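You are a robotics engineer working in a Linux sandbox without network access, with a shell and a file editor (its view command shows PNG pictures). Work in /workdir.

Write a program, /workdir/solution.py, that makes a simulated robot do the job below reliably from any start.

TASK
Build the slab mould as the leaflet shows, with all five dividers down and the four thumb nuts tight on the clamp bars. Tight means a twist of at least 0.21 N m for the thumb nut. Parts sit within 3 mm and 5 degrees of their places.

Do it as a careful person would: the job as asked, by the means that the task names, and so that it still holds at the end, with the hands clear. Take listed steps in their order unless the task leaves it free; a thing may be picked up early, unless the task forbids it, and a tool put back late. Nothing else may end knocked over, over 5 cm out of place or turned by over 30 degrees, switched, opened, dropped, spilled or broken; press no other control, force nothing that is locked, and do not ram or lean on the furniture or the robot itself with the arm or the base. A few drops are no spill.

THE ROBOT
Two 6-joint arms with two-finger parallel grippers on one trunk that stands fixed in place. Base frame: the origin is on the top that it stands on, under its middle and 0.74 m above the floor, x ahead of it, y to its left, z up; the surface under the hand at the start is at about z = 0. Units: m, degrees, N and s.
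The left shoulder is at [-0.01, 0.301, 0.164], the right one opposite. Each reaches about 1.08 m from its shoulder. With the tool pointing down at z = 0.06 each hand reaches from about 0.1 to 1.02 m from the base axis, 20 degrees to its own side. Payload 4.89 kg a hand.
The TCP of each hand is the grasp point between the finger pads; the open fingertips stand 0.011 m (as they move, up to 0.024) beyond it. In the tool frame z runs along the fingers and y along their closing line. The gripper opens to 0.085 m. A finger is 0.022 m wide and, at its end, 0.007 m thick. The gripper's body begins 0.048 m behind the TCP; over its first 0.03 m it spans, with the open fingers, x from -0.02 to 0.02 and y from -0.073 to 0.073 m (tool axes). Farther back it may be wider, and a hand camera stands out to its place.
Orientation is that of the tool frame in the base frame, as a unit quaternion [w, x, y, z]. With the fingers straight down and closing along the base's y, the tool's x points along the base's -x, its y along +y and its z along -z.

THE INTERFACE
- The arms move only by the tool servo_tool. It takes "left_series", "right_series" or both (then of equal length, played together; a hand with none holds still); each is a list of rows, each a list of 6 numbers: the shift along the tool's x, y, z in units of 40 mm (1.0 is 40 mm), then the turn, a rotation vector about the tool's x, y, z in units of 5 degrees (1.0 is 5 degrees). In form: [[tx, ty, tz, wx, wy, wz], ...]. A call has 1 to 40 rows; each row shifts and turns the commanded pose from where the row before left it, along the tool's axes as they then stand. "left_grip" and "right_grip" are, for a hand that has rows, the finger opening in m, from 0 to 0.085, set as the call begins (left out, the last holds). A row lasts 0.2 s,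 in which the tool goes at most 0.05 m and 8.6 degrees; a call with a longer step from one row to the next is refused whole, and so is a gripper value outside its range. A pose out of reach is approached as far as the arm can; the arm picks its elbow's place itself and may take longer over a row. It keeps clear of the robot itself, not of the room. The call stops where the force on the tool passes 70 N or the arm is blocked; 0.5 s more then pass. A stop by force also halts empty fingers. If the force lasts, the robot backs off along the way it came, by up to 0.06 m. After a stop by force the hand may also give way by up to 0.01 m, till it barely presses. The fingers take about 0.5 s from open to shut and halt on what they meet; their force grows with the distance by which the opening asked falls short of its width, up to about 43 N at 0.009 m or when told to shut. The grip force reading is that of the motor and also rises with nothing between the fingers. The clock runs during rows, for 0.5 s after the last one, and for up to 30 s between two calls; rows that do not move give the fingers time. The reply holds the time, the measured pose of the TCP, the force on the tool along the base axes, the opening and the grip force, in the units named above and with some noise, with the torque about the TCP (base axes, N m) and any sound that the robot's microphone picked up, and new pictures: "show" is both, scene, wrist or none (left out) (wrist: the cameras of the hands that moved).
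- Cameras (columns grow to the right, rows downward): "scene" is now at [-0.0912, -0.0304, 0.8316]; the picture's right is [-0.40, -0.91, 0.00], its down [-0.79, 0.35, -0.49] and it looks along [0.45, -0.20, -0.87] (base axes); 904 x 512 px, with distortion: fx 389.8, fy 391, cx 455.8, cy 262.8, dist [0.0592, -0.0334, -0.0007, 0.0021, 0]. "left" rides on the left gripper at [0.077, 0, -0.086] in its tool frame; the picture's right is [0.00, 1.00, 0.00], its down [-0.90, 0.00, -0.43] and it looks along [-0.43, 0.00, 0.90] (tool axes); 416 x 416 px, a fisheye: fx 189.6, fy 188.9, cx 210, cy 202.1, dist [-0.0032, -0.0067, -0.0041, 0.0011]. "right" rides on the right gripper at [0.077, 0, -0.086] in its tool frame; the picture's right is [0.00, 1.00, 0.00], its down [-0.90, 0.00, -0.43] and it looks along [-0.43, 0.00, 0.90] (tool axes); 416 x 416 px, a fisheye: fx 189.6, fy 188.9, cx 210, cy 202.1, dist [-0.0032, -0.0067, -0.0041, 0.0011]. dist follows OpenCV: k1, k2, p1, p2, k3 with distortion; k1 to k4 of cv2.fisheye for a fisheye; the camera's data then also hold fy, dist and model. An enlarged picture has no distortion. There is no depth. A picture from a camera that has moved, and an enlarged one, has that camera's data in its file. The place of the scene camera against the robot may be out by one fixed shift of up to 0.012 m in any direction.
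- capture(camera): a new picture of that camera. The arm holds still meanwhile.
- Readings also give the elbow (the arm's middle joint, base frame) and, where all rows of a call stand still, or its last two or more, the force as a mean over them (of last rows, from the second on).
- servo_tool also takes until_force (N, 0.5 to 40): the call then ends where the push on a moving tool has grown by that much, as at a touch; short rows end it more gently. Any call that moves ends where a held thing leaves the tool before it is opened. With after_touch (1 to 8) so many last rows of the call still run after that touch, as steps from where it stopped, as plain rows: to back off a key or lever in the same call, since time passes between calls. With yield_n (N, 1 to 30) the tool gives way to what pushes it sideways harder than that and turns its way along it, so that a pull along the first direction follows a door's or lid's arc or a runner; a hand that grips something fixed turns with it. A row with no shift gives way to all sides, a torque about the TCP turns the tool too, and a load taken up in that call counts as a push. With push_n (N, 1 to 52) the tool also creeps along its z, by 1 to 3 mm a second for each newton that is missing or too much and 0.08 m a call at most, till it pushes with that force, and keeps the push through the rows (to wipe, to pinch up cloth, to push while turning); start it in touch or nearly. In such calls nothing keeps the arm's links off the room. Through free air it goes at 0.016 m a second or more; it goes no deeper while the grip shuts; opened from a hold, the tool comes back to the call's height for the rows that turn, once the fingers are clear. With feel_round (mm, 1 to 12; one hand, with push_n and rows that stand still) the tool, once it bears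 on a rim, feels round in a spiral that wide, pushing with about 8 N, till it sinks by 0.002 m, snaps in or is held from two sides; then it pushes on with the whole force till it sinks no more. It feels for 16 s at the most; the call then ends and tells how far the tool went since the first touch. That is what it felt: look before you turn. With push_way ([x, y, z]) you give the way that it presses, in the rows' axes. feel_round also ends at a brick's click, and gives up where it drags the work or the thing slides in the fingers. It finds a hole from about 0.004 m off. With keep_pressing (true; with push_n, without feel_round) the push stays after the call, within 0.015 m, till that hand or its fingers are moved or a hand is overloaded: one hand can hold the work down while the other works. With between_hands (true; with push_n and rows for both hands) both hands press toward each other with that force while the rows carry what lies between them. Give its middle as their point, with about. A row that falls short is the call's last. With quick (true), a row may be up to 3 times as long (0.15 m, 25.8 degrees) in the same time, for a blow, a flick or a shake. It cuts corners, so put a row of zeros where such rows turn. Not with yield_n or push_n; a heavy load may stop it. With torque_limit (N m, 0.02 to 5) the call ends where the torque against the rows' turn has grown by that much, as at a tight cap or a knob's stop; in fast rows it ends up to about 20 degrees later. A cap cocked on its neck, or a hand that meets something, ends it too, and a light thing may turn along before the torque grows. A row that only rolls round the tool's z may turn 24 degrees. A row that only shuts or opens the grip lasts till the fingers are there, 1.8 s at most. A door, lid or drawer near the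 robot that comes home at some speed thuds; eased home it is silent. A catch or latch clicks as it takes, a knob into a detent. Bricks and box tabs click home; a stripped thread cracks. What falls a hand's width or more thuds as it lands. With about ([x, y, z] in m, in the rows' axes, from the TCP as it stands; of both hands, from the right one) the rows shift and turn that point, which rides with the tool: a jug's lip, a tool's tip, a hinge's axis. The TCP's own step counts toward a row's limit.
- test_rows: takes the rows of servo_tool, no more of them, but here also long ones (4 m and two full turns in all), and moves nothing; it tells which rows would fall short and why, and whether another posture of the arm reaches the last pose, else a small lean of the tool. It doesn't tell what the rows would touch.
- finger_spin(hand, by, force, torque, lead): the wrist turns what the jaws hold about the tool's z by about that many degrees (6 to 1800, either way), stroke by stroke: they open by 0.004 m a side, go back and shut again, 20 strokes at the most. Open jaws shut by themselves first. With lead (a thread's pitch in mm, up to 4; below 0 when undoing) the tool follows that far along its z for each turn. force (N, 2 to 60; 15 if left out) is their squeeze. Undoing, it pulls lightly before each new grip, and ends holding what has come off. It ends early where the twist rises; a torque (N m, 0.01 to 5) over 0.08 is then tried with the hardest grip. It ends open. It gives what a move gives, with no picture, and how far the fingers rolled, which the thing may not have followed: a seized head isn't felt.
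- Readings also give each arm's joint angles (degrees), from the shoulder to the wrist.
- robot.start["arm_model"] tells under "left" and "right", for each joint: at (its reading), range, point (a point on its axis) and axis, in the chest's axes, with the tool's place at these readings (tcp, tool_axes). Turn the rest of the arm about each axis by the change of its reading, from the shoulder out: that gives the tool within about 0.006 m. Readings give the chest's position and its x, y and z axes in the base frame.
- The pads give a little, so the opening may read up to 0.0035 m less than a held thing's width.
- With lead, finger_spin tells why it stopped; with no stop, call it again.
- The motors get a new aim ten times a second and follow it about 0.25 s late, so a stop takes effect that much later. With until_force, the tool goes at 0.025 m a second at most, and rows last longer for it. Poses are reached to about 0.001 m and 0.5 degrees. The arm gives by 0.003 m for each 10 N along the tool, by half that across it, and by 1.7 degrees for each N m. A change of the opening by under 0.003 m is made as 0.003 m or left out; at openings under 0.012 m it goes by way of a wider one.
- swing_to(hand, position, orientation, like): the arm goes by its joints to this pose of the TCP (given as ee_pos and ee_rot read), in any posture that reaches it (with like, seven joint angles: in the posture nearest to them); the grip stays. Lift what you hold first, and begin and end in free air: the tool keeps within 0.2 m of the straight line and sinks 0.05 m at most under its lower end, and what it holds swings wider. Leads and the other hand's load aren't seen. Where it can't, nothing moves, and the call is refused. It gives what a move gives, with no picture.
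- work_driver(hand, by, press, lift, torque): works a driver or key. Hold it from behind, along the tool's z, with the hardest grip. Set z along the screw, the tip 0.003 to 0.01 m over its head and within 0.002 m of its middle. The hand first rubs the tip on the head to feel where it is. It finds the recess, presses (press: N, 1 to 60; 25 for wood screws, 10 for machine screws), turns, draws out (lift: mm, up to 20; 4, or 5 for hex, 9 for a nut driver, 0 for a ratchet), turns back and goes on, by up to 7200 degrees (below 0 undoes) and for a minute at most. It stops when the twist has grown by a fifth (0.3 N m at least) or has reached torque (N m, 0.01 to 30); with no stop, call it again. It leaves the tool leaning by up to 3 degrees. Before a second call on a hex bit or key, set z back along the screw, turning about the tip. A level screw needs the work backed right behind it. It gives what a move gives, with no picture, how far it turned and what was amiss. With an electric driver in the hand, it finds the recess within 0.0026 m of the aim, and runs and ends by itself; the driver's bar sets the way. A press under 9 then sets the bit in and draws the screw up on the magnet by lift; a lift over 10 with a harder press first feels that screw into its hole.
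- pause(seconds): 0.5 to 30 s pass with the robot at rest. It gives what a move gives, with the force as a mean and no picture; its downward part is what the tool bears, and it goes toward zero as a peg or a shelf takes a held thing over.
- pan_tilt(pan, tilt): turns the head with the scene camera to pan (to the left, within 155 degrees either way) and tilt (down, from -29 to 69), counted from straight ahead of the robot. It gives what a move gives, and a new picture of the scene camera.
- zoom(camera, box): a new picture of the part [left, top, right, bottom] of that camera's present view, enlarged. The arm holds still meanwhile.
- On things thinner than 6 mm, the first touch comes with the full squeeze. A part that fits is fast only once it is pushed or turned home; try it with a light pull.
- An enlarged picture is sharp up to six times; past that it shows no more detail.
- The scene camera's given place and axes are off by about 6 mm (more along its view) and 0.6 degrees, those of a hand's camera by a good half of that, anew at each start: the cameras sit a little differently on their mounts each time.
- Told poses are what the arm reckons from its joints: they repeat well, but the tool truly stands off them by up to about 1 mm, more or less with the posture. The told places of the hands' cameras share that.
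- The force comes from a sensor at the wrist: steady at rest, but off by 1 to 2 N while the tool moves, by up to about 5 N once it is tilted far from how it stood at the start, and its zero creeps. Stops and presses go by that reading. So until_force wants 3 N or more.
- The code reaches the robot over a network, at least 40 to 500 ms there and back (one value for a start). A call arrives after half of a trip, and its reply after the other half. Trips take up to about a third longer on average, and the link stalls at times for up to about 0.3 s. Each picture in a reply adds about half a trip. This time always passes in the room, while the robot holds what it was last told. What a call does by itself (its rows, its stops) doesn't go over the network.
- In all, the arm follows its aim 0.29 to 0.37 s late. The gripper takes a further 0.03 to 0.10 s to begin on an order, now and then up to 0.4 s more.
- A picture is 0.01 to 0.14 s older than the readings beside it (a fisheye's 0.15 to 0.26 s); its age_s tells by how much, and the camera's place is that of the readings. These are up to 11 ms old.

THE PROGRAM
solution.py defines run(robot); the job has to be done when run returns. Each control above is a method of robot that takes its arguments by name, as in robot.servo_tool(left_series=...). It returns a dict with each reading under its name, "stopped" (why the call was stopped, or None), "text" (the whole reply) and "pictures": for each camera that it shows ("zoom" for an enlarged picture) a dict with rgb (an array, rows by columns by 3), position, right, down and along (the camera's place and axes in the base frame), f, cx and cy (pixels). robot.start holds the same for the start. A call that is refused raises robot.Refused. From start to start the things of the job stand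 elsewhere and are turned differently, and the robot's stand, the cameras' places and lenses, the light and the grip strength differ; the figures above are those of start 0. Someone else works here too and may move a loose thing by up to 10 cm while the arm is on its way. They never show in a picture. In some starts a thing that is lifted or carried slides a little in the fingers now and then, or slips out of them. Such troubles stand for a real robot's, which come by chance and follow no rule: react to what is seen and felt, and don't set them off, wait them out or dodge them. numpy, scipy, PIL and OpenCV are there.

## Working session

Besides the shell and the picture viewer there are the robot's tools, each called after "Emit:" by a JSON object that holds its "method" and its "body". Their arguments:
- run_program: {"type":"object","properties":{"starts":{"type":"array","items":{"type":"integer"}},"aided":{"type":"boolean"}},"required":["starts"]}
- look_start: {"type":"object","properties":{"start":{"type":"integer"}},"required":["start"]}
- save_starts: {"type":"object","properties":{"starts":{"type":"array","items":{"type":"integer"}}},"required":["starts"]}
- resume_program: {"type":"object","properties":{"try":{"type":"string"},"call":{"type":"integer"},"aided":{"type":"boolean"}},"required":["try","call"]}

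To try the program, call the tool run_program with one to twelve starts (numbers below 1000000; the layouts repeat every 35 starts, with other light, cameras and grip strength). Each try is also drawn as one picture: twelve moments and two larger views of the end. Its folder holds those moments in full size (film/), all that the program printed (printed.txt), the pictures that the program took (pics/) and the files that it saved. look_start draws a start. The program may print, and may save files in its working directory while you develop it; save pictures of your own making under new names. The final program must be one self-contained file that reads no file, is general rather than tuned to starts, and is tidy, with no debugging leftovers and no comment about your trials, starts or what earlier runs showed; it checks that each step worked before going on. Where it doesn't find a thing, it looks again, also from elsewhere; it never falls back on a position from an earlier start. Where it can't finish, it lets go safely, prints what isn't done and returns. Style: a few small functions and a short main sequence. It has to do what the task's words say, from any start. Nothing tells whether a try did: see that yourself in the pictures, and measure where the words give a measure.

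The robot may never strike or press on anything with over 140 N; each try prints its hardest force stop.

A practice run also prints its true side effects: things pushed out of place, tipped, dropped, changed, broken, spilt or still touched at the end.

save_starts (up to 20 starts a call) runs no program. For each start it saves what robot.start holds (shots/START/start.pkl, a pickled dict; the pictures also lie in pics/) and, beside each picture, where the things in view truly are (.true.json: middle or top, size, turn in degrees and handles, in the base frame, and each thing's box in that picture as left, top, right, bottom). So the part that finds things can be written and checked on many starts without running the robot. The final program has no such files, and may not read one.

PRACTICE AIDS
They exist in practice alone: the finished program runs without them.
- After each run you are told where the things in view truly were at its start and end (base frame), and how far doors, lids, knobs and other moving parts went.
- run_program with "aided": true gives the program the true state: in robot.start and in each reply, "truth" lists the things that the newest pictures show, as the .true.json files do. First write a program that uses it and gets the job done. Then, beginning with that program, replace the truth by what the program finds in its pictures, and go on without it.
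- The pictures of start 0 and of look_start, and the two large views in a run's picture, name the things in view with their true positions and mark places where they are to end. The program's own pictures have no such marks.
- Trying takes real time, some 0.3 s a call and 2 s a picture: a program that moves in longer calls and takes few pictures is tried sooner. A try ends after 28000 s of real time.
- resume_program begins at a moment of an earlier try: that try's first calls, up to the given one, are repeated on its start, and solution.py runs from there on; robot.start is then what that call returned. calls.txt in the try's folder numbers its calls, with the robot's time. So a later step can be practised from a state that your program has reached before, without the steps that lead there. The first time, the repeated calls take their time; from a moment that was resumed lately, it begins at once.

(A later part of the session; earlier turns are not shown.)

```bash
cd /workdir; cat src/55_recover.py src/60_main.py
```

```text
# ---------------------------------------------------------------- picking up what has fallen

def look_again(bench, kind):
    """Look over the whole table for standing parts. If none of a kind shows, one must have fallen."""
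    bench.take_stock(look_round(bench))
    if not bench.loose(kind):
        bench.lost.append(Part(kind, bench.base.pose))


def likeliest(found, near, least):
    """The poses that are trusted enough, those near the place of the fall first."""
    return [T for trust, T in sorted(found, key=lambda f: min(gap(f[1], near)[0] / 2, .1) - f[0]) if trust > least]


def seek_nut(bench, views, near):
    """The pose of a nut that is not accounted for, from a close look at each likely place in the pictures."""
    known = [part.pose for part in bench.parts if part.kind is NUT]
    lumps = likeliest(dark_lumps(views, bench.boxes()), near, .25)
    for lump in itertools.islice((T for T in lumps if all(gap(T, K)[0] > .028 for K in known)), 4):
        pictures = [p for view in look_about(bench, lump, .16, 3) for p in (view, view.arm.zoom(view, lump[:3, 3], 70))]
        close, zooms = pictures[::2], pictures[1::2]
        for T in likeliest([f for f in dark_lumps(close, bench.boxes()) if gap(f[1], lump)[0] < .035], lump, .2)[:1]:
            for S in likeliest(nut_poses(close, zooms, T[:3, 3], bench.boxes()), lump, .55):
                return S
        known.append(lump)
    return None


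def seek_board(bench, views, part, least=.64):
    """Likely poses of a lost board, bar or divider, the best first. A divider may have dropped back into the rack."""
    kind, near = part.kind.standing, part.pose
    boxes = [box for box in bench.boxes() if box is not bench.rack.get(part)]
    for T in sightings(views, kind, bench.room) if part in bench.rack else ():
        if (abs((inv(bench.rack[part][0]) @ T)[:2, 3]) < [.05, .012]).all() and bench.vacant(kind, T):
            T, share = fit(views, kind.edges, T, dict(ANY_WAY, roll=.1), boxes)
            if share > .8:
                return [T]
    return [T for T in likeliest(find_lying(views, kind, boxes), near, least)
            if gap(T, near)[0] < .65 and np.median(bench.from_clutter(apply(T, part_balls(kind)[:, :3]))) > 1.5 * VOXEL]


def seek(bench, part):
    """The pose of a lost part, looked for round the place of its fall and then on the whole table."""
    def close_to(place):
        views = list(look_about(bench, place, .24, 5))
        for view in views[:2]:
            bench.review(view)
        return views

    def places():
        yield part.pose
        yield from distinct(seek_board(bench, look_round(bench), part, .4), lambda T: T[None, :3, 3], .08, 3)
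    if part.kind.standing is NUT:
        T = seek_nut(bench, close_to(part.pose), part.pose)
        return seek_nut(bench, look_round(bench), part.pose) if T is None else T
    for place in places():
        found = seek_board(bench, close_to(place), part)
        if found and norm((found[0] - place)[:2, 3]) > .12:
            found = seek_board(bench, close_to(found[0]), part)
        if found:
            return found[0]
    return None


def hand_over(bench, giver):
    """Let the other hand take a lying part by its top, each hand leaning half way. Returns the new grip."""
    taker, part, kind = giver.other, giver.held, giver.held.kind.righted
    hold, opening = giver.hold @ part.kind.step, kind.width + .024
    along = inv(hold)[0, 3]
    hands = [pose(along + x) @ hand for x in (-.062, .062) for _, hand in holds(kind)[:2] if abs(along + x) < kind.length / 2 - .015]
    meetings = [pose(x, y, z, yaw) @ pose(roll=45 * taker.linkage.sign) @ pose(yaw=flip) for x, y, z, yaw, flip
                in itertools.product((.33, .43), (0, .1, -.1), (.22, .32), (0, 25, -25), (0, 180))]

    def cost(T, hand):
        others = giver.linkage.balls([T @ inv(hold)], giver.opening + .014)[0][0]
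        return (risk(bench, giver, [T @ inv(hold), T @ inv(hold) @ pose(z=LOOK)], giver.opening, giver.load, margin=.05).max()
                + risk(bench, taker, [T @ hand, T @ hand @ pose(z=LOOK)], opening, margin=.05, others=others).max()
                + 5 * abs(hand[0, 3]) + T[2, 3])
    T, hand = sorted(itertools.product(meetings, hands), key=lambda choice: cost(*choice))[3 * bench.setbacks]
    go(bench, giver, T @ inv(hold))
    T = giver.look().hand @ hold
    grip = Grip(0, taker, part, hand, opening, inv(hand))
    go(bench, taker, T @ hand @ pose(z=LOOK), grip=opening, alone=False)
    try:
        travel(taker, [T @ hand], until_force=6)
        pinch(grip._replace(part=Part(kind, T)))
    except Trouble:
        taker.move(T @ hand @ pose(z=LOOK))
        raise
    part.kind, taker.held, taker.hold, taker.errand = kind, part, grip.hold, lambda: put_aside(bench, grip)
    let_go(giver, giver.opening + .014)
    return grip


def stand_up(bench, grip):
    """Stand a part that was picked up as it lay on the table, a quarter turn nearer to upright if it needs that."""
    kind = grip.part.kind
    if kind in TIPPING and grip.hold[2, 0] > .5:
        grip.part.kind, grip = kind.righted, grip._replace(hold=grip.hold @ kind.step)
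    elif kind in LYING.values():
        grip = hand_over(bench, grip.arm)
    grip.arm.errand = lambda: put_aside(bench, grip)
    grip.arm.errand()


def drag_clear(bench, part):
    """Draw a part that leaves no room for the fingers away from its neighbours, by pressing on it."""
    start, top = part.pose, part.kind.height + TIP
    touches = np.array([start @ pose(x * part.kind.length, 0, top, yaw) for x in (0, .15, -.15) for yaw in range(0, 360, 45)])
    choices = []
    for yaw, length in itertools.product(range(0, 360, 45), (.025, .06, .12)):
        shift = pose(*pose(yaw=yaw_of(start) + yaw)[:2, 0] * length)
        part.pose = shift @ start
        depths = box_overlap(carried([start, *between(start, part.pose, .01)], part_balls(part.kind, 0)), bench.boxes())
        if depths.max() < max(depths[0], 0) + .003:
            for grip in easy_grips(bench, part, bench.arms)[:1]:
                costs = np.maximum(*(risk(bench, grip.arm, hands, 0, part=part) for hands in (touches, shift @ touches)))
                choices.append((grip.cost + costs.min() + 10 * length, grip.arm, touches[costs.argmin()], shift))
    part.pose = start
    cost, arm, touch, shift = min(choices, key=lambda choice: choice[0], default=(np.inf,) * 4)
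    if cost > 3 * TOO_RISKY:
        raise NoWay(f"no grip on a fallen {part.kind.name}")
    go(bench, arm, touch @ pose(z=LOOK), then=[touch, shift @ touch], grip=0)
    arm.move(touch @ pose(z=-.012), until_force=5)
    arm.move(arm.aim @ pose(z=-.002))
    arm.move(shift @ arm.aim, until_force=15)
    part.pose = shift @ start
    travel(arm, [arm.aim @ pose(z=LOOK)])


def fetchable(bench, grip):
    """Whether a hand can get to a grip and away again with the part."""
    arm, part = grip.arm, grip.part
    middle = around(arm, .45, 45 * arm.linkage.sign, HIGH, 25 * arm.linkage.sign)
    load = carried(grip.hold, part_balls(part.kind))
    return route(bench, arm, middle, part.pose @ grip.hand @ pose(z=LOOK), grip.opening, load)[0] < TOO_RISKY


def free_up(bench, part):
    """Make room for the fingers round a part, by moving a loose neighbour or else the part itself."""
    halo = carried([part.pose], part_balls(part.kind, .02 + .01 * bench.setbacks))
    T, half = part.box
    for other in sorted(bench.loose(), key=lambda other: -box_overlap(halo, [other.box])[0]):
        if box_overlap(halo, [other.box])[0] > 0 and move_aside(bench, other, keep_out=[(T, half + .04)]):
            return
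    drag_clear(bench, part)


def recover(bench, part):
    """Find a lost part and bring it a step nearer to standing on the table."""
    bench.found = None
    T = seek(bench, part)
    if T is None:
        bench.lost.remove(part)
        raise Trouble(f"a fallen {part.kind.name} is not to be seen")
    part.kind, part.pose = kind, T = resting(part.kind.standing, T)
    choice = easy_grips(bench, part, bench.arms)[bench.setbacks // 2 * 2:]
    grip = next((grip for grip in choice[:20] if fetchable(bench, grip)), None)
    if choice and kind is kind.standing and tilt_of(T) < 5 and T[2, 3] < kind.foot + .004:
        bench.lost.remove(part)
        bench.parts.append(part)
        bench.put(part, pose(*T[:2, 3], kind.foot * (T[2, 3] > .003), yaw_of(T)))
    elif grip:
        take(bench, grip, lambda: stand_up(bench, grip))
    else:
        bench.found = part
        free_up(bench, part)


# ---------------------------------------------------------------- the job

MOST_STEPS, MOST_SETBACKS = 90, 10


def get_ready(bench):
    """Find the base and the walls, calibrate both hand cameras and find the parts."""
    views = look_round(bench)
    bench.move_base(next(iter(sightings(views, BASE)), bench.base.pose))
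    for arm in bench.arms[::-1]:
        calibrate(bench, arm)
    bench.room = find_room(views, bench.base.pose)
    bench.take_stock(views)
    bench.ready = True


def add_part(bench, kind):
    """Build in the next part of a kind, or first make the room that this needs."""
    plan = best_plan(bench, bench.loose(kind), bench.open_slots(kind), bench.arms)
    part, awkward = plan.grip.part, plan.cost > TOO_RISKY
    if make_room(bench, awkward) or awkward and relay(bench, part):
        return
    if kind is LONG:    # a held long divider hides one of the boards that guide it
        survey(bench, END)
    if plan.grip.cost < 2 * TOO_RISKY:
        inspect(bench, plan.grip)
        plan = best_plan(bench, [part], [plan.slot], [plan.grip.arm])
    elif not easy_grips(bench, part, bench.arms):
        bench.mistakes.append(part.pose)
        bench.lose(part)
    if plan.cost > 2 * TOO_RISKY:
        raise NoWay(f"no grip on a {kind.name}")
    take(bench, plan.grip, lambda: build_in(bench, plan))


def next_step(bench):
    """What is to be done next, as a function, or None when the mould is built."""
    errands = [arm.errand for arm in bench.arms if arm.errand]
    kind = next((kind for kind in ORDER if bench.open_slots(kind)), None)
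    if errands or not kind:
        return errands[0] if errands else None
    if not bench.ready:
        return lambda: get_ready(bench)
    if bench.lost and (bench.setbacks < 4 or not bench.loose(kind)):
        return lambda: recover(bench, max(bench.lost, key=lambda part: part.kind.standing is kind))
    return lambda: (add_part if bench.loose(kind) else look_again)(bench, kind)


def back_off(bench):
    """After trouble: lift the hands clear, and note a part that has left the fingers or has to be let go."""
    for arm in bench.arms:
        lowest = height_over(arm, pose()) if arm.held else arm.pose[2, 3] - TIP
        clear = raised(arm.aim, CRUISE - lowest)
        snagged = lowest < CRUISE - .01 and arm.move(clear, until_force=15)
        if arm.held and (snagged or not arm.feels(arm.held.kind)):
            arm.held.pose = arm.pose @ arm.hold
            bench.lose(arm.held)
            arm.grip(arm.held.kind.width + .01)
            arm.held = arm.errand = None
            if snagged:
                arm.move(clear, until_force=15)


def clear_hands(bench):
    """Put down what a hand still holds, and take both hands up and away from the work."""
    for arm in bench.arms:
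        if arm.held:
            with suppress(Trouble):
                put_aside(bench, Grip(0, arm, arm.held, inv(arm.hold), 0, arm.hold))
        if arm.held:
            with suppress(Trouble):
                go(bench, arm, around(arm, .4, *polar(arm, arm.aim)[1:]))
            arm.move(raised(arm.aim, -height_over(arm, pose())), until_force=5)
            arm.grip(arm.opening + .01)
            arm.held = None
            arm.move(arm.aim @ pose(z=LOOK), until_force=15)
        with suppress(Trouble):
            go(bench, arm, raised(arm.aim, max(0, .28 - arm.aim[2, 3])))


def report(bench):
    missing = [f"{len(bench.open_slots(kind))} x {kind.name}" for kind in ORDER if bench.open_slots(kind)]
    if missing:
        print("Not done. Still to be built in:", ", ".join(missing))
    elif any(arm.errand for arm in bench.arms):
        print("Not done. The last thumb nut is not known to be tight.")
    else:
        print("Done. All boards, dividers and bars are down, and the four thumb nuts are tight.")


def run(robot):
    bench = Bench(robot)
    for step in itertools.islice(iter(lambda: next_step(bench), None), MOST_STEPS):
        try:
            step()
            bench.setbacks = 0
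        except (Trouble, robot.Refused) as trouble:
            bench.setbacks += 1
            back_off(bench)
            if bench.setbacks == MOST_SETBACKS:
                print("Giving up:", trouble)
                break
    clear_hands(bench)
    report(bench)
```

```bash
cd /workdir; cat src/25_find.py src/30_arm.py src/35_bench.py
```

```text
# ---------------------------------------------------------------- finding things in a picture

CELL, CELLS = 2 * MM, 210


def slid(plan, x, y):
    """The plan's values at an offset (m) from each cell."""
    return cv2.warpAffine(plan, np.float32([[1, 0, -x / CELL], [0, 1, -y / CELL]]), plan.shape[::-1])


def peaks(score, count, least, apart):
    score = score.copy()
    for _ in range(count):
        _, best, _, (column, row) = cv2.minMaxLoc(score)
        if best < least:
            return
        cv2.circle(score, (column, row), round(apart / CELL), 0, -1)
        yield best, pose((column - CELLS) * CELL, (row - CELLS) * CELL)


def match_outline(view, tint, centre, sides, yaws, least=.55):
    """Places (score, pose) near centre, best first, where a level outline has the tint inside and not outside. A side
    of the outline is (x, y, inward axis, inward sign, length, weight)."""
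    plan, found = view.from_above(view.tints[tint], centre, CELL, CELLS), []
    for yaw in yaws:
        turned = cv2.warpAffine(plan, cv2.getRotationMatrix2D((CELLS, CELLS), float(yaw), 1), plan.shape,
                                borderValue=np.nan)
        steps = [np.clip(cv2.patchNaNs(np.roll(turned, -2, 1 - k) - np.roll(turned, 2, 1 - k), 0), -1, 1) for k in (0, 1)]
        lines = {(k, length): cv2.blur(steps[k], (1, round(length / CELL))[::1 - 2 * k])
                 for k, length in {(side[2], side[4]) for side in sides}}
        score = sum(sign * weight * slid(lines[k, length], x, y) for x, y, k, sign, length, weight in sides)
        found += [(s, centre @ pose(yaw=yaw) @ T) for s, T in peaks(cv2.blur(score, (3, 3)), 4, least, .016)]
    kept = []
    for s, T in sorted(found, key=lambda f: -f[0]):
        if all((abs((inv(K) @ T)[:2, 3]) > [.06, .018]).any() for _, K in kept):
            kept.append((s, T))
    return kept


def match_discs(view, centre, count=8):
    """Places (score, pose) of dark discs as wide as a nut."""
    plan = view.from_above(view.tints["dark"], centre, CELL, CELLS)
    rim = [np.clip(np.nan_to_num(slid(plan, *way * .0095) - slid(plan, *way * .021)), -1, 1)
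           for way in ring(0, 0, 0, 1000)[:, 2, :2]]
    score = np.sort(rim, 0)[:9].mean(0) * (plan > .8)
    return [(s, centre @ T) for s, T in peaks(cv2.blur(score, (3, 3)), count, .3, .025)]


def locate(view, kind, T, boxes=(), doubt=.008):
    """A standing part's pose near T, with its grooves on the side where they show, and how well it is borne out."""
    turn = 0 if kind is NUT else min(4., np.degrees(doubt / kind.length * 1.5))
    spread = dict(x=.01, y=.01, yaw=turn + .01)
    if kind is BASE:    # it has to be found before the cameras are calibrated
        spread["z"] = .008
    fits = [fit([view], kind.edges, T @ pose(yaw=flip), spread, boxes, dict(x=doubt * 1.3, y=doubt, yaw=turn))
            for flip in ((0, 180) if kind in (SIDE, END) else (0,))]
    return max(fits, key=lambda f: f[1])


def spot(view, kind, boxes=(), foot=None):
    """Standing parts of a kind that the picture shows, as (trust, pose)."""
    foot, eye = kind.foot if foot is None else foot, view.told[:3, 3]
    if kind is NUT:
        matches = match_discs(view, pose(.38, eye[1], foot + .6 * kind.height))
    else:
        x, y = kind.length / 2, max(kind.width / 2, .004)
        sides = [side for s in (-1, 1) for side in ((0, -s * y, 1, s, kind.length, .35), (-s * x, 0, 0, s, kind.width, .15))]
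        matches = match_outline(view, kind.tint, pose(.38, eye[1], foot + kind.height), sides, np.arange(-90, 90, 2.5))
    found = []
    for score, T in [m for m in matches if not hidden(eye, m[1][None, :3, 3], boxes)[0]][:6]:
        T, share = locate(view, kind, raised(T, foot - T[2, 3]), boxes, .002 if kind is NUT else .008)
        steepness = (eye[2] - foot) / norm(eye - T[:3, 3])
        found.append((score * share * steepness ** .5, raised(T, foot - T[2, 3])))
    return found


def sightings(views, kind, boxes=(), foot=None):
    """Poses at which the pictures show a part of the kind, the surest first. A second picture adds to the trust."""
    groups = []
    for trust, T in sorted((found for view in views for found in spot(view, kind, boxes, foot)), key=lambda f: -f[0]):
        for first, trusts in groups:
            if gap(first, T)[0] < .015:
                trusts.append(trust)
                break
        else:
            groups.append((T, [trust]))
    return [T for T, trusts in sorted(groups, key=lambda g: -g[1][0] - .3 * sum(g[1][1:2])) if trusts[0] > .45]


def roundness(view, points):
    """How clearly the picture shows, at each point, a dark lump of a nut's size with a sharp rim."""
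    samples = points[:, None, None] + np.arange(.007, .02, .003)[:, None, None] * ring(0, 0, 0, 1000, 24)[:, 2]
    dark = view.sample(view.tints["dark"], samples.reshape(-1, 3)).reshape(samples.shape[:3])
    outward, sideways = dark[:, :-2] - dark[:, 2:], abs(np.roll(dark, 1, 2) - np.roll(dark, -1, 2))[:, 1:-1]
    steps = np.nan_to_num(np.clip((outward - sideways) / (abs(outward) + .15), 0, 1) * (dark[:, :-2] > .8)).max(1)
    return np.sort(steps)[:, :18].mean(1)


def standing_nuts(views, boxes):
    """Sightings of nuts that two pictures bear out as round, as shadows and dark gaps are not."""
    def borne_out(T):
        points = apply(T, list(itertools.product((0, -.002, .002), (0, -.002, .002), [KNOB])))
        return sum(sorted(roundness(view, points).max() for view in views if view.sees(points[:1], boxes)[0])[-2:]) > .82
    return filter(borne_out, sightings(views, NUT, boxes))


def find_room(views, base):
    """Boxes for the leaflets that stand like tents at the back, the far wall with its window sill and, last, the
    right wall. A wall that does not show is taken to be close by."""
    def best(x, y, sides, yaws, *tests):
        found = [match for view in views for match in match_outline(view, "pale", pose(x, view.told[1, 3] + y), sides, yaws, .7)]
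        for likely in tests:
            kept = [(score, T) for score, T in found if likely(T)]
            votes = [own + sum(score for score, S in kept if abs(S - T)[sides[0][2], 3] < .01) for own, T in kept]
            yield from [kept[np.argmax(votes)][1]] if kept else []

    front = [(0, 0, 0, 1, .42, .6), (.016, -.2125, 1, 1, .03, .2), (.016, .2125, 1, -1, .03, .2)]
    leaflets = [*best(.5, 0, front, np.arange(-12, 13), lambda T: .1 < (T - base)[0, 3] and gap(T, base)[0] < .36,
                      lambda T: .1 < (T - base)[0, 3] < .33 and (T - base)[1, 3] > .8)]
    far = [*best(.6, 0, [(0, 0, 0, 1, .25, 1)], [0], lambda T: .62 < T[0, 3] < .9)] or [T @ pose(.21) for T in leaflets[:1]]
    right = [*best(.35, -.3, [(0, 0, 1, -1, .5, 1)], [0], lambda T: (T - base)[1, 3] < -.4)] or [pose(y=-.5) @ base]
    leaves = [(pose(.075, 0, .13, pitch=30), .15), (pose(.17, 0, .13, pitch=-8.7), .132)]
    return ([(T @ leaf, np.array([.004, .218, half])) for T in leaflets for leaf, half in leaves]
            + [(pose(T[0, 3] + .5), np.array([.53, 2, 2])) for T in far]
            + [(pose(T[0, 3], base[1, 3] + 1.2, .178), np.array([.055, 1, .025])) for T in far]
            + [(pose(0, T[1, 3] - .5), np.array([2, .495, 2])) for T in right])


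# ---------------------------------------------------------------- driving an arm

TOOL = np.diag([-1., 1., -1., 1.])


class Trouble(Exception):
    """A step did not go as it should."""


class NoWay(Trouble):
    """An arm cannot get where it is needed."""


def between(A, B, step=.048, turn=8.3):
    """Poses along the straight way from A to B, B included."""
    spin = Rotation.from_matrix(A[:3, :3].T @ B[:3, :3]).as_rotvec()
    count = int(max(1, np.ceil(gap(A, B)[0] / step), np.ceil(np.degrees(norm(spin)) / turn)))
    return [frame(A[:3, :3] @ Rotation.from_rotvec(spin * s).as_matrix(), A[:3, 3] + (B - A)[:3, 3] * s)
            for s in np.arange(1, count + 1) / count]


class Arm:
    """One arm with its gripper and camera. aim is the commanded pose of the hand, pose the measured one."""

    def __init__(self, robot, side, readings):
        self.robot, self.side, self.readings, self.other = robot, side, readings, None
        self.linkage = Linkage(np.add(readings["arm_model"][side]["point"][0], readings["chest position"]))
        self.aim = self.pose
        self.bracket = inv(self.pose) @ camera_pose(readings["pictures"][side])
        self.mount = np.eye(4)    # where the camera truly is, from where it is told to be
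        self.held, self.hold = None, None    # the part in the fingers and its pose in the hand's frame
        self.errand = None    # what is to be done with that part

    def reading(self, name):
        return np.array(self.readings[f"{self.side}_{name}"], float)

    @property
    def pose(self):
        w, x, y, z = self.reading("ee_rot")
        return frame(Rotation.from_quat([x, y, z, w]).as_matrix(), self.reading("ee_pos")) @ TOOL

    @property
    def opening(self):
        return float(np.clip(self.reading("gripper_width"), 0, .085))

    @property
    def load(self):
        return carried(self.hold, part_balls(self.held.kind, .003)) if self.held else NO_LOAD

    def feels(self, kind):
        """Whether the fingers stand as far apart as such a part is wide."""
        return max(kind.width - .004, .0012) < self.opening < kind.width + .004

    def body(self):
        return np.r_[self.linkage.balls([self.pose], self.opening)[0][0], self.linkage.column]

    def rows(self, poses):
        steps = [TOOL @ inv(A) @ B @ TOOL for A, B in zip([self.aim, *poses], poses)]
        return [[*map(float, S[:3, 3] / .04), *map(float, Rotation.from_matrix(S[:3, :3]).as_rotvec(degrees=True) / 5)]
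                for S in steps]

    def follow(self, poses, grip=None, **options):
        """Send the hand through the poses. Returns why it stopped early, or None."""
        if grip is not None:
            options[f"{self.side}_grip"] = float(min(grip, .085))
        for i in range(0, len(poses), 40):
            start, end = self.aim, poses[i:i + 40][-1]
            reply = self.robot.servo_tool(**{f"{self.side}_series": self.rows(poses[i:i + 40])}, **options)
            self.readings.update(reply)
            stop = reply["stopped"] or ("out of reach" if "out of reach" in reply["text"] else None)
            if stop and "row's line" in stop:
                way = (end - start)[:3, 3]
                self.aim = pose(*way * (way @ (self.pose - end)[:3, 3]) / (way @ way + 1e-12)) @ end
            else:
                self.aim = self.pose if stop or "push_n" in options else end
            if stop:
                return stop
        return None

    def move(self, *goals, rest=0, **options):
        poses = [T for A, B in zip([self.aim, *goals], goals) for T in between(A, B)]
        return self.follow(poses + poses[-1:] * rest, **options)

    def grip(self, opening):
        self.follow([self.aim], grip=opening)

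    def look(self):
        """A picture taken with the hand at rest."""
        self.follow([self.aim], show="wrist")
        view = View(self.readings["pictures"][self.side], self)
        shift, turn = gap(view.hand, self.aim)
        if shift > 1.5 * MM or turn > .6:
            self.aim = view.hand
        return view

    def zoom(self, view, point, half=35):
        u, v = np.clip(view.project(point), half, np.array(view.rgb.shape[1::-1]) - half).astype(int).tolist()
        reply = self.robot.zoom(camera=self.side, box=[u - half, v - half, u + half, v + half])
        return View(reply["pictures"]["zoom"], self)


# ---------------------------------------------------------------- what is known of the table

VOXEL, GRID_CORNER, GRID_SHAPE = .01, np.array([-.1, -1.1, .005]), (90, 200, 30)


def clutter_distance(views, boxes):
    """For each voxel over the table, how far it is from coloured things other than the boxes."""
    index = np.indices(GRID_SHAPE[:2] + (14,)).reshape(3, -1).T
    for view in views:
        index = index[view.sample(view.tints["coloured"], GRID_CORNER + index * VOXEL) != 0]
    points, votes = GRID_CORNER + index * VOXEL, 0
    for view in views:
        eye = view.camera[:3, 3]
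        known = hidden(eye, 2 * points - eye, [(T, half + .012) for T, half in boxes])
        votes = votes + (view.sample(view.tints["coloured"], points) == 1) * ~known
    free = np.ones(GRID_SHAPE, bool)
    free[tuple(index[votes >= 3].T)] = free[-1, -1, 0] = False
    return distance_transform_edt(free) * VOXEL


class Bench:
    """The arms, the base, the parts, the walls and whatever else is in the way."""

    def __init__(self, robot):
        self.readings = dict(robot.start)
        left, right = self.arms = [Arm(robot, side, self.readings) for side in ("left", "right")]
        left.other, right.other = right, left
        self.base, self.parts, self.room, self.clutter = None, [], [], np.ones(GRID_SHAPE)
        self.lost = []       # parts that have fallen, at their last known poses
        self.found = None    # the one of them that has just been seen, while room is made round it
        self.rack = {}       # for each divider, the piece of the rack that it stood in
        self.bumps = []      # boxes for unseen things that a hand has met
        self.mistakes = []   # places where a closer look showed no part
        self.setbacks = 0    # how many steps in a row have gone wrong
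        self.rounds, self.ready = itertools.count(), False

    def loose(self, kind=None):
        return [part for part in self.parts if part.seat is None and kind in (None, part.kind)]

    def built(self, kind=None):
        return [part for part in self.parts if part.seat is not None and kind in (None, part.kind)]

    def open_slots(self, kind):
        return [slot for slot in range(kind.count) if slot not in [part.slot for part in self.built(kind)]]

    def move_base(self, T):
        self.base.pose = T
        for part in self.built():
            part.pose = T @ part.seat

    def put(self, part, T):
        part.pose = T
        if part.kind.foot and T[2, 3] > .003:
            self.rack[part] = T @ pose(z=.012 - part.kind.foot), np.array([.05, .0165, .012])

    def lose(self, part):
        """Note that it is no longer known how a part lies."""
        part.slot = part.seat = None
        if part in self.parts:
            self.parts.remove(part)
            self.lost.append(part)

    def surroundings(self, *but):
        """Boxes of everything but the mould, held parts and the parts named."""
        but = [*but, *(arm.held for arm in self.arms)]
        return [part.box for part in self.loose() + [self.found] if part and part not in but] + self.room + [*self.rack.values()]

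    def boxes(self, *but):
        if not self.base:
            return []
        studs = [(self.base.pose @ pose(x, y, STUD_TOP / 2), np.array([.004, .004, STUD_TOP / 2])) for x, y, _ in STUDS]
        return self.surroundings(*but) + studs + [part.box for part in [self.base] + self.built() if part not in but]

    def from_clutter(self, points):
        index = np.clip(np.round((points - GRID_CORNER) / VOXEL).astype(int), 0, np.array(GRID_SHAPE) - 1)
        return self.clutter[tuple(np.moveaxis(index, -1, 0))]

    def overlap(self, balls, boxes):
        """How deep balls cut into the boxes or into the clutter, for each pose."""
        clutter = balls[..., 3] + VOXEL - self.from_clutter(balls[..., :3])
        return np.maximum(box_overlap(balls, boxes + self.bumps) + MM, clutter.max(-1))

    def vacant(self, kind, T, *but):
        """Whether a part could stand there, with all else where it is."""
        return box_overlap(carried([T], part_balls(kind) * [1, 1, 1, 0]), [
            (S, half + .004) for S, half in self.room + [p.box for p in [self.base] + self.parts if p not in but]])[0] < 0

    def take_stock(self, views):
        """Find all loose parts anew."""
        self.parts = self.built() + [arm.held for arm in self.arms if arm.held]
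        self.bumps, self.rack = [], {part: box for part, box in self.rack.items() if part in self.parts}
        for kind in (SIDE, LONG, CROSS, BAR, END, NUT):
            found = [(sum(gap(T, wrong)[0] < .02 for wrong in self.mistakes), T)
                     for T in (standing_nuts(views, self.boxes()) if kind is NUT else sightings(views, kind, self.room))]
            for mistakes, T in sorted(found, key=lambda f: f[0]):
                if mistakes < 2 and sum(part.kind is kind for part in self.parts) < kind.count and self.vacant(kind, T):
                    self.parts.append(Part(kind, T))
                    self.put(self.parts[-1], T)
        clutter = clutter_distance(views, self.boxes())
        self.clutter = np.maximum(clutter, self.clutter) if self.ready else clutter    # what has fallen since is no clutter

    def confirm(self, view, part, doubt=.006, least=.8):
        """Measure a loose part where it is thought to be. Returns whether it is there."""
        T, share = locate(view, part.kind, part.pose, self.boxes(part), doubt)
        if share > .8:
            self.put(part, T)
        return share > least

    def track(self, view, part):
        """Find a loose part that may have been moved. Returns whether it was found."""
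        found = [T for trust, T in spot(view, part.kind, self.room, part.pose[2, 3])
                 if trust > .6 and gap(T, part.pose)[0] < .16
                 and all(gap(T, other.pose)[0] > .012 for other in self.parts if other is not part)
                 and self.vacant(part.kind, T, *self.loose())]
        if found:
            T = min(found, key=lambda T: gap(T, part.pose)[0])
            turned = part.kind not in (SIDE, END) and gap(T, part.pose)[1] > 90
            self.put(part, T @ pose(yaw=180 * turned))
        return bool(found) and self.confirm(view, part, .002)

    def review(self, view, but=None):
        """Bring the loose parts that a close picture shows well up to date."""
        for part in self.loose():
            points = apply(part.pose, part.kind.edges[:, 2])
            if part is not but and norm((part.pose - view.told)[:2, 3]) < .18 and view.sees(points, self.boxes(part)).mean() > .7:
                self.confirm(view, part) or self.track(view, part)

    def refresh(self, view, target):
        """Bring a part and its neighbours up to date. Returns whether the part is there."""
        self.review(view, target)
        return self.track(view, target) or target.kind is NUT and self.confirm(view, target)

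    def measure_mould(self, view, boxes=(), doubt=0.):
        """Measure where the mould stands, then each board on it. Returns the share of its edges that is borne out."""
        edges = np.concatenate([BASE.edges] + [apply(part.seat, part.kind.edges) for part in self.built()])
        T, share = fit([view], edges, self.base.pose, dict(x=.005, y=.005, z=.0005, yaw=2), self.boxes() + list(boxes),
                       dict(x=doubt, y=doubt, yaw=300 * doubt) if doubt else None)
        if share > .7:
            self.move_base(T)
            for part in self.built(SIDE) + self.built(END) + self.built(LONG):
                S, good = fit([view], part.kind.edges, part.pose, dict(x=.0005, y=.0005, yaw=.25),
                              self.boxes(part) + list(boxes), reaches=(2, 2))
                if good > .7:
                    part.seat = inv(T) @ S
            self.move_base(raised(T, -T[2, 3]))
        return share

    def track_mould(self, view, boxes=()):
        """Find the mould, which may have been moved. Returns whether it was found."""
        before = self.base.pose
        if self.measure_mould(view, boxes) > .8 or self.measure_mould(view, boxes, .012) > .75:
            return True
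        guesses = [T for _, T in spot(view, BASE)] + [
            T @ inv(part.seat) for part in self.built(SIDE) for _, T in spot(view, SIDE, foot=BASE.height)]
        for T in guesses:
            self.move_base(T @ pose(yaw=180 * (gap(T, before)[1] > 90)))
            if gap(T, before)[0] < .2 and self.measure_mould(view, boxes, .004) > .8:
                return True
        self.move_base(before)
        return False
```

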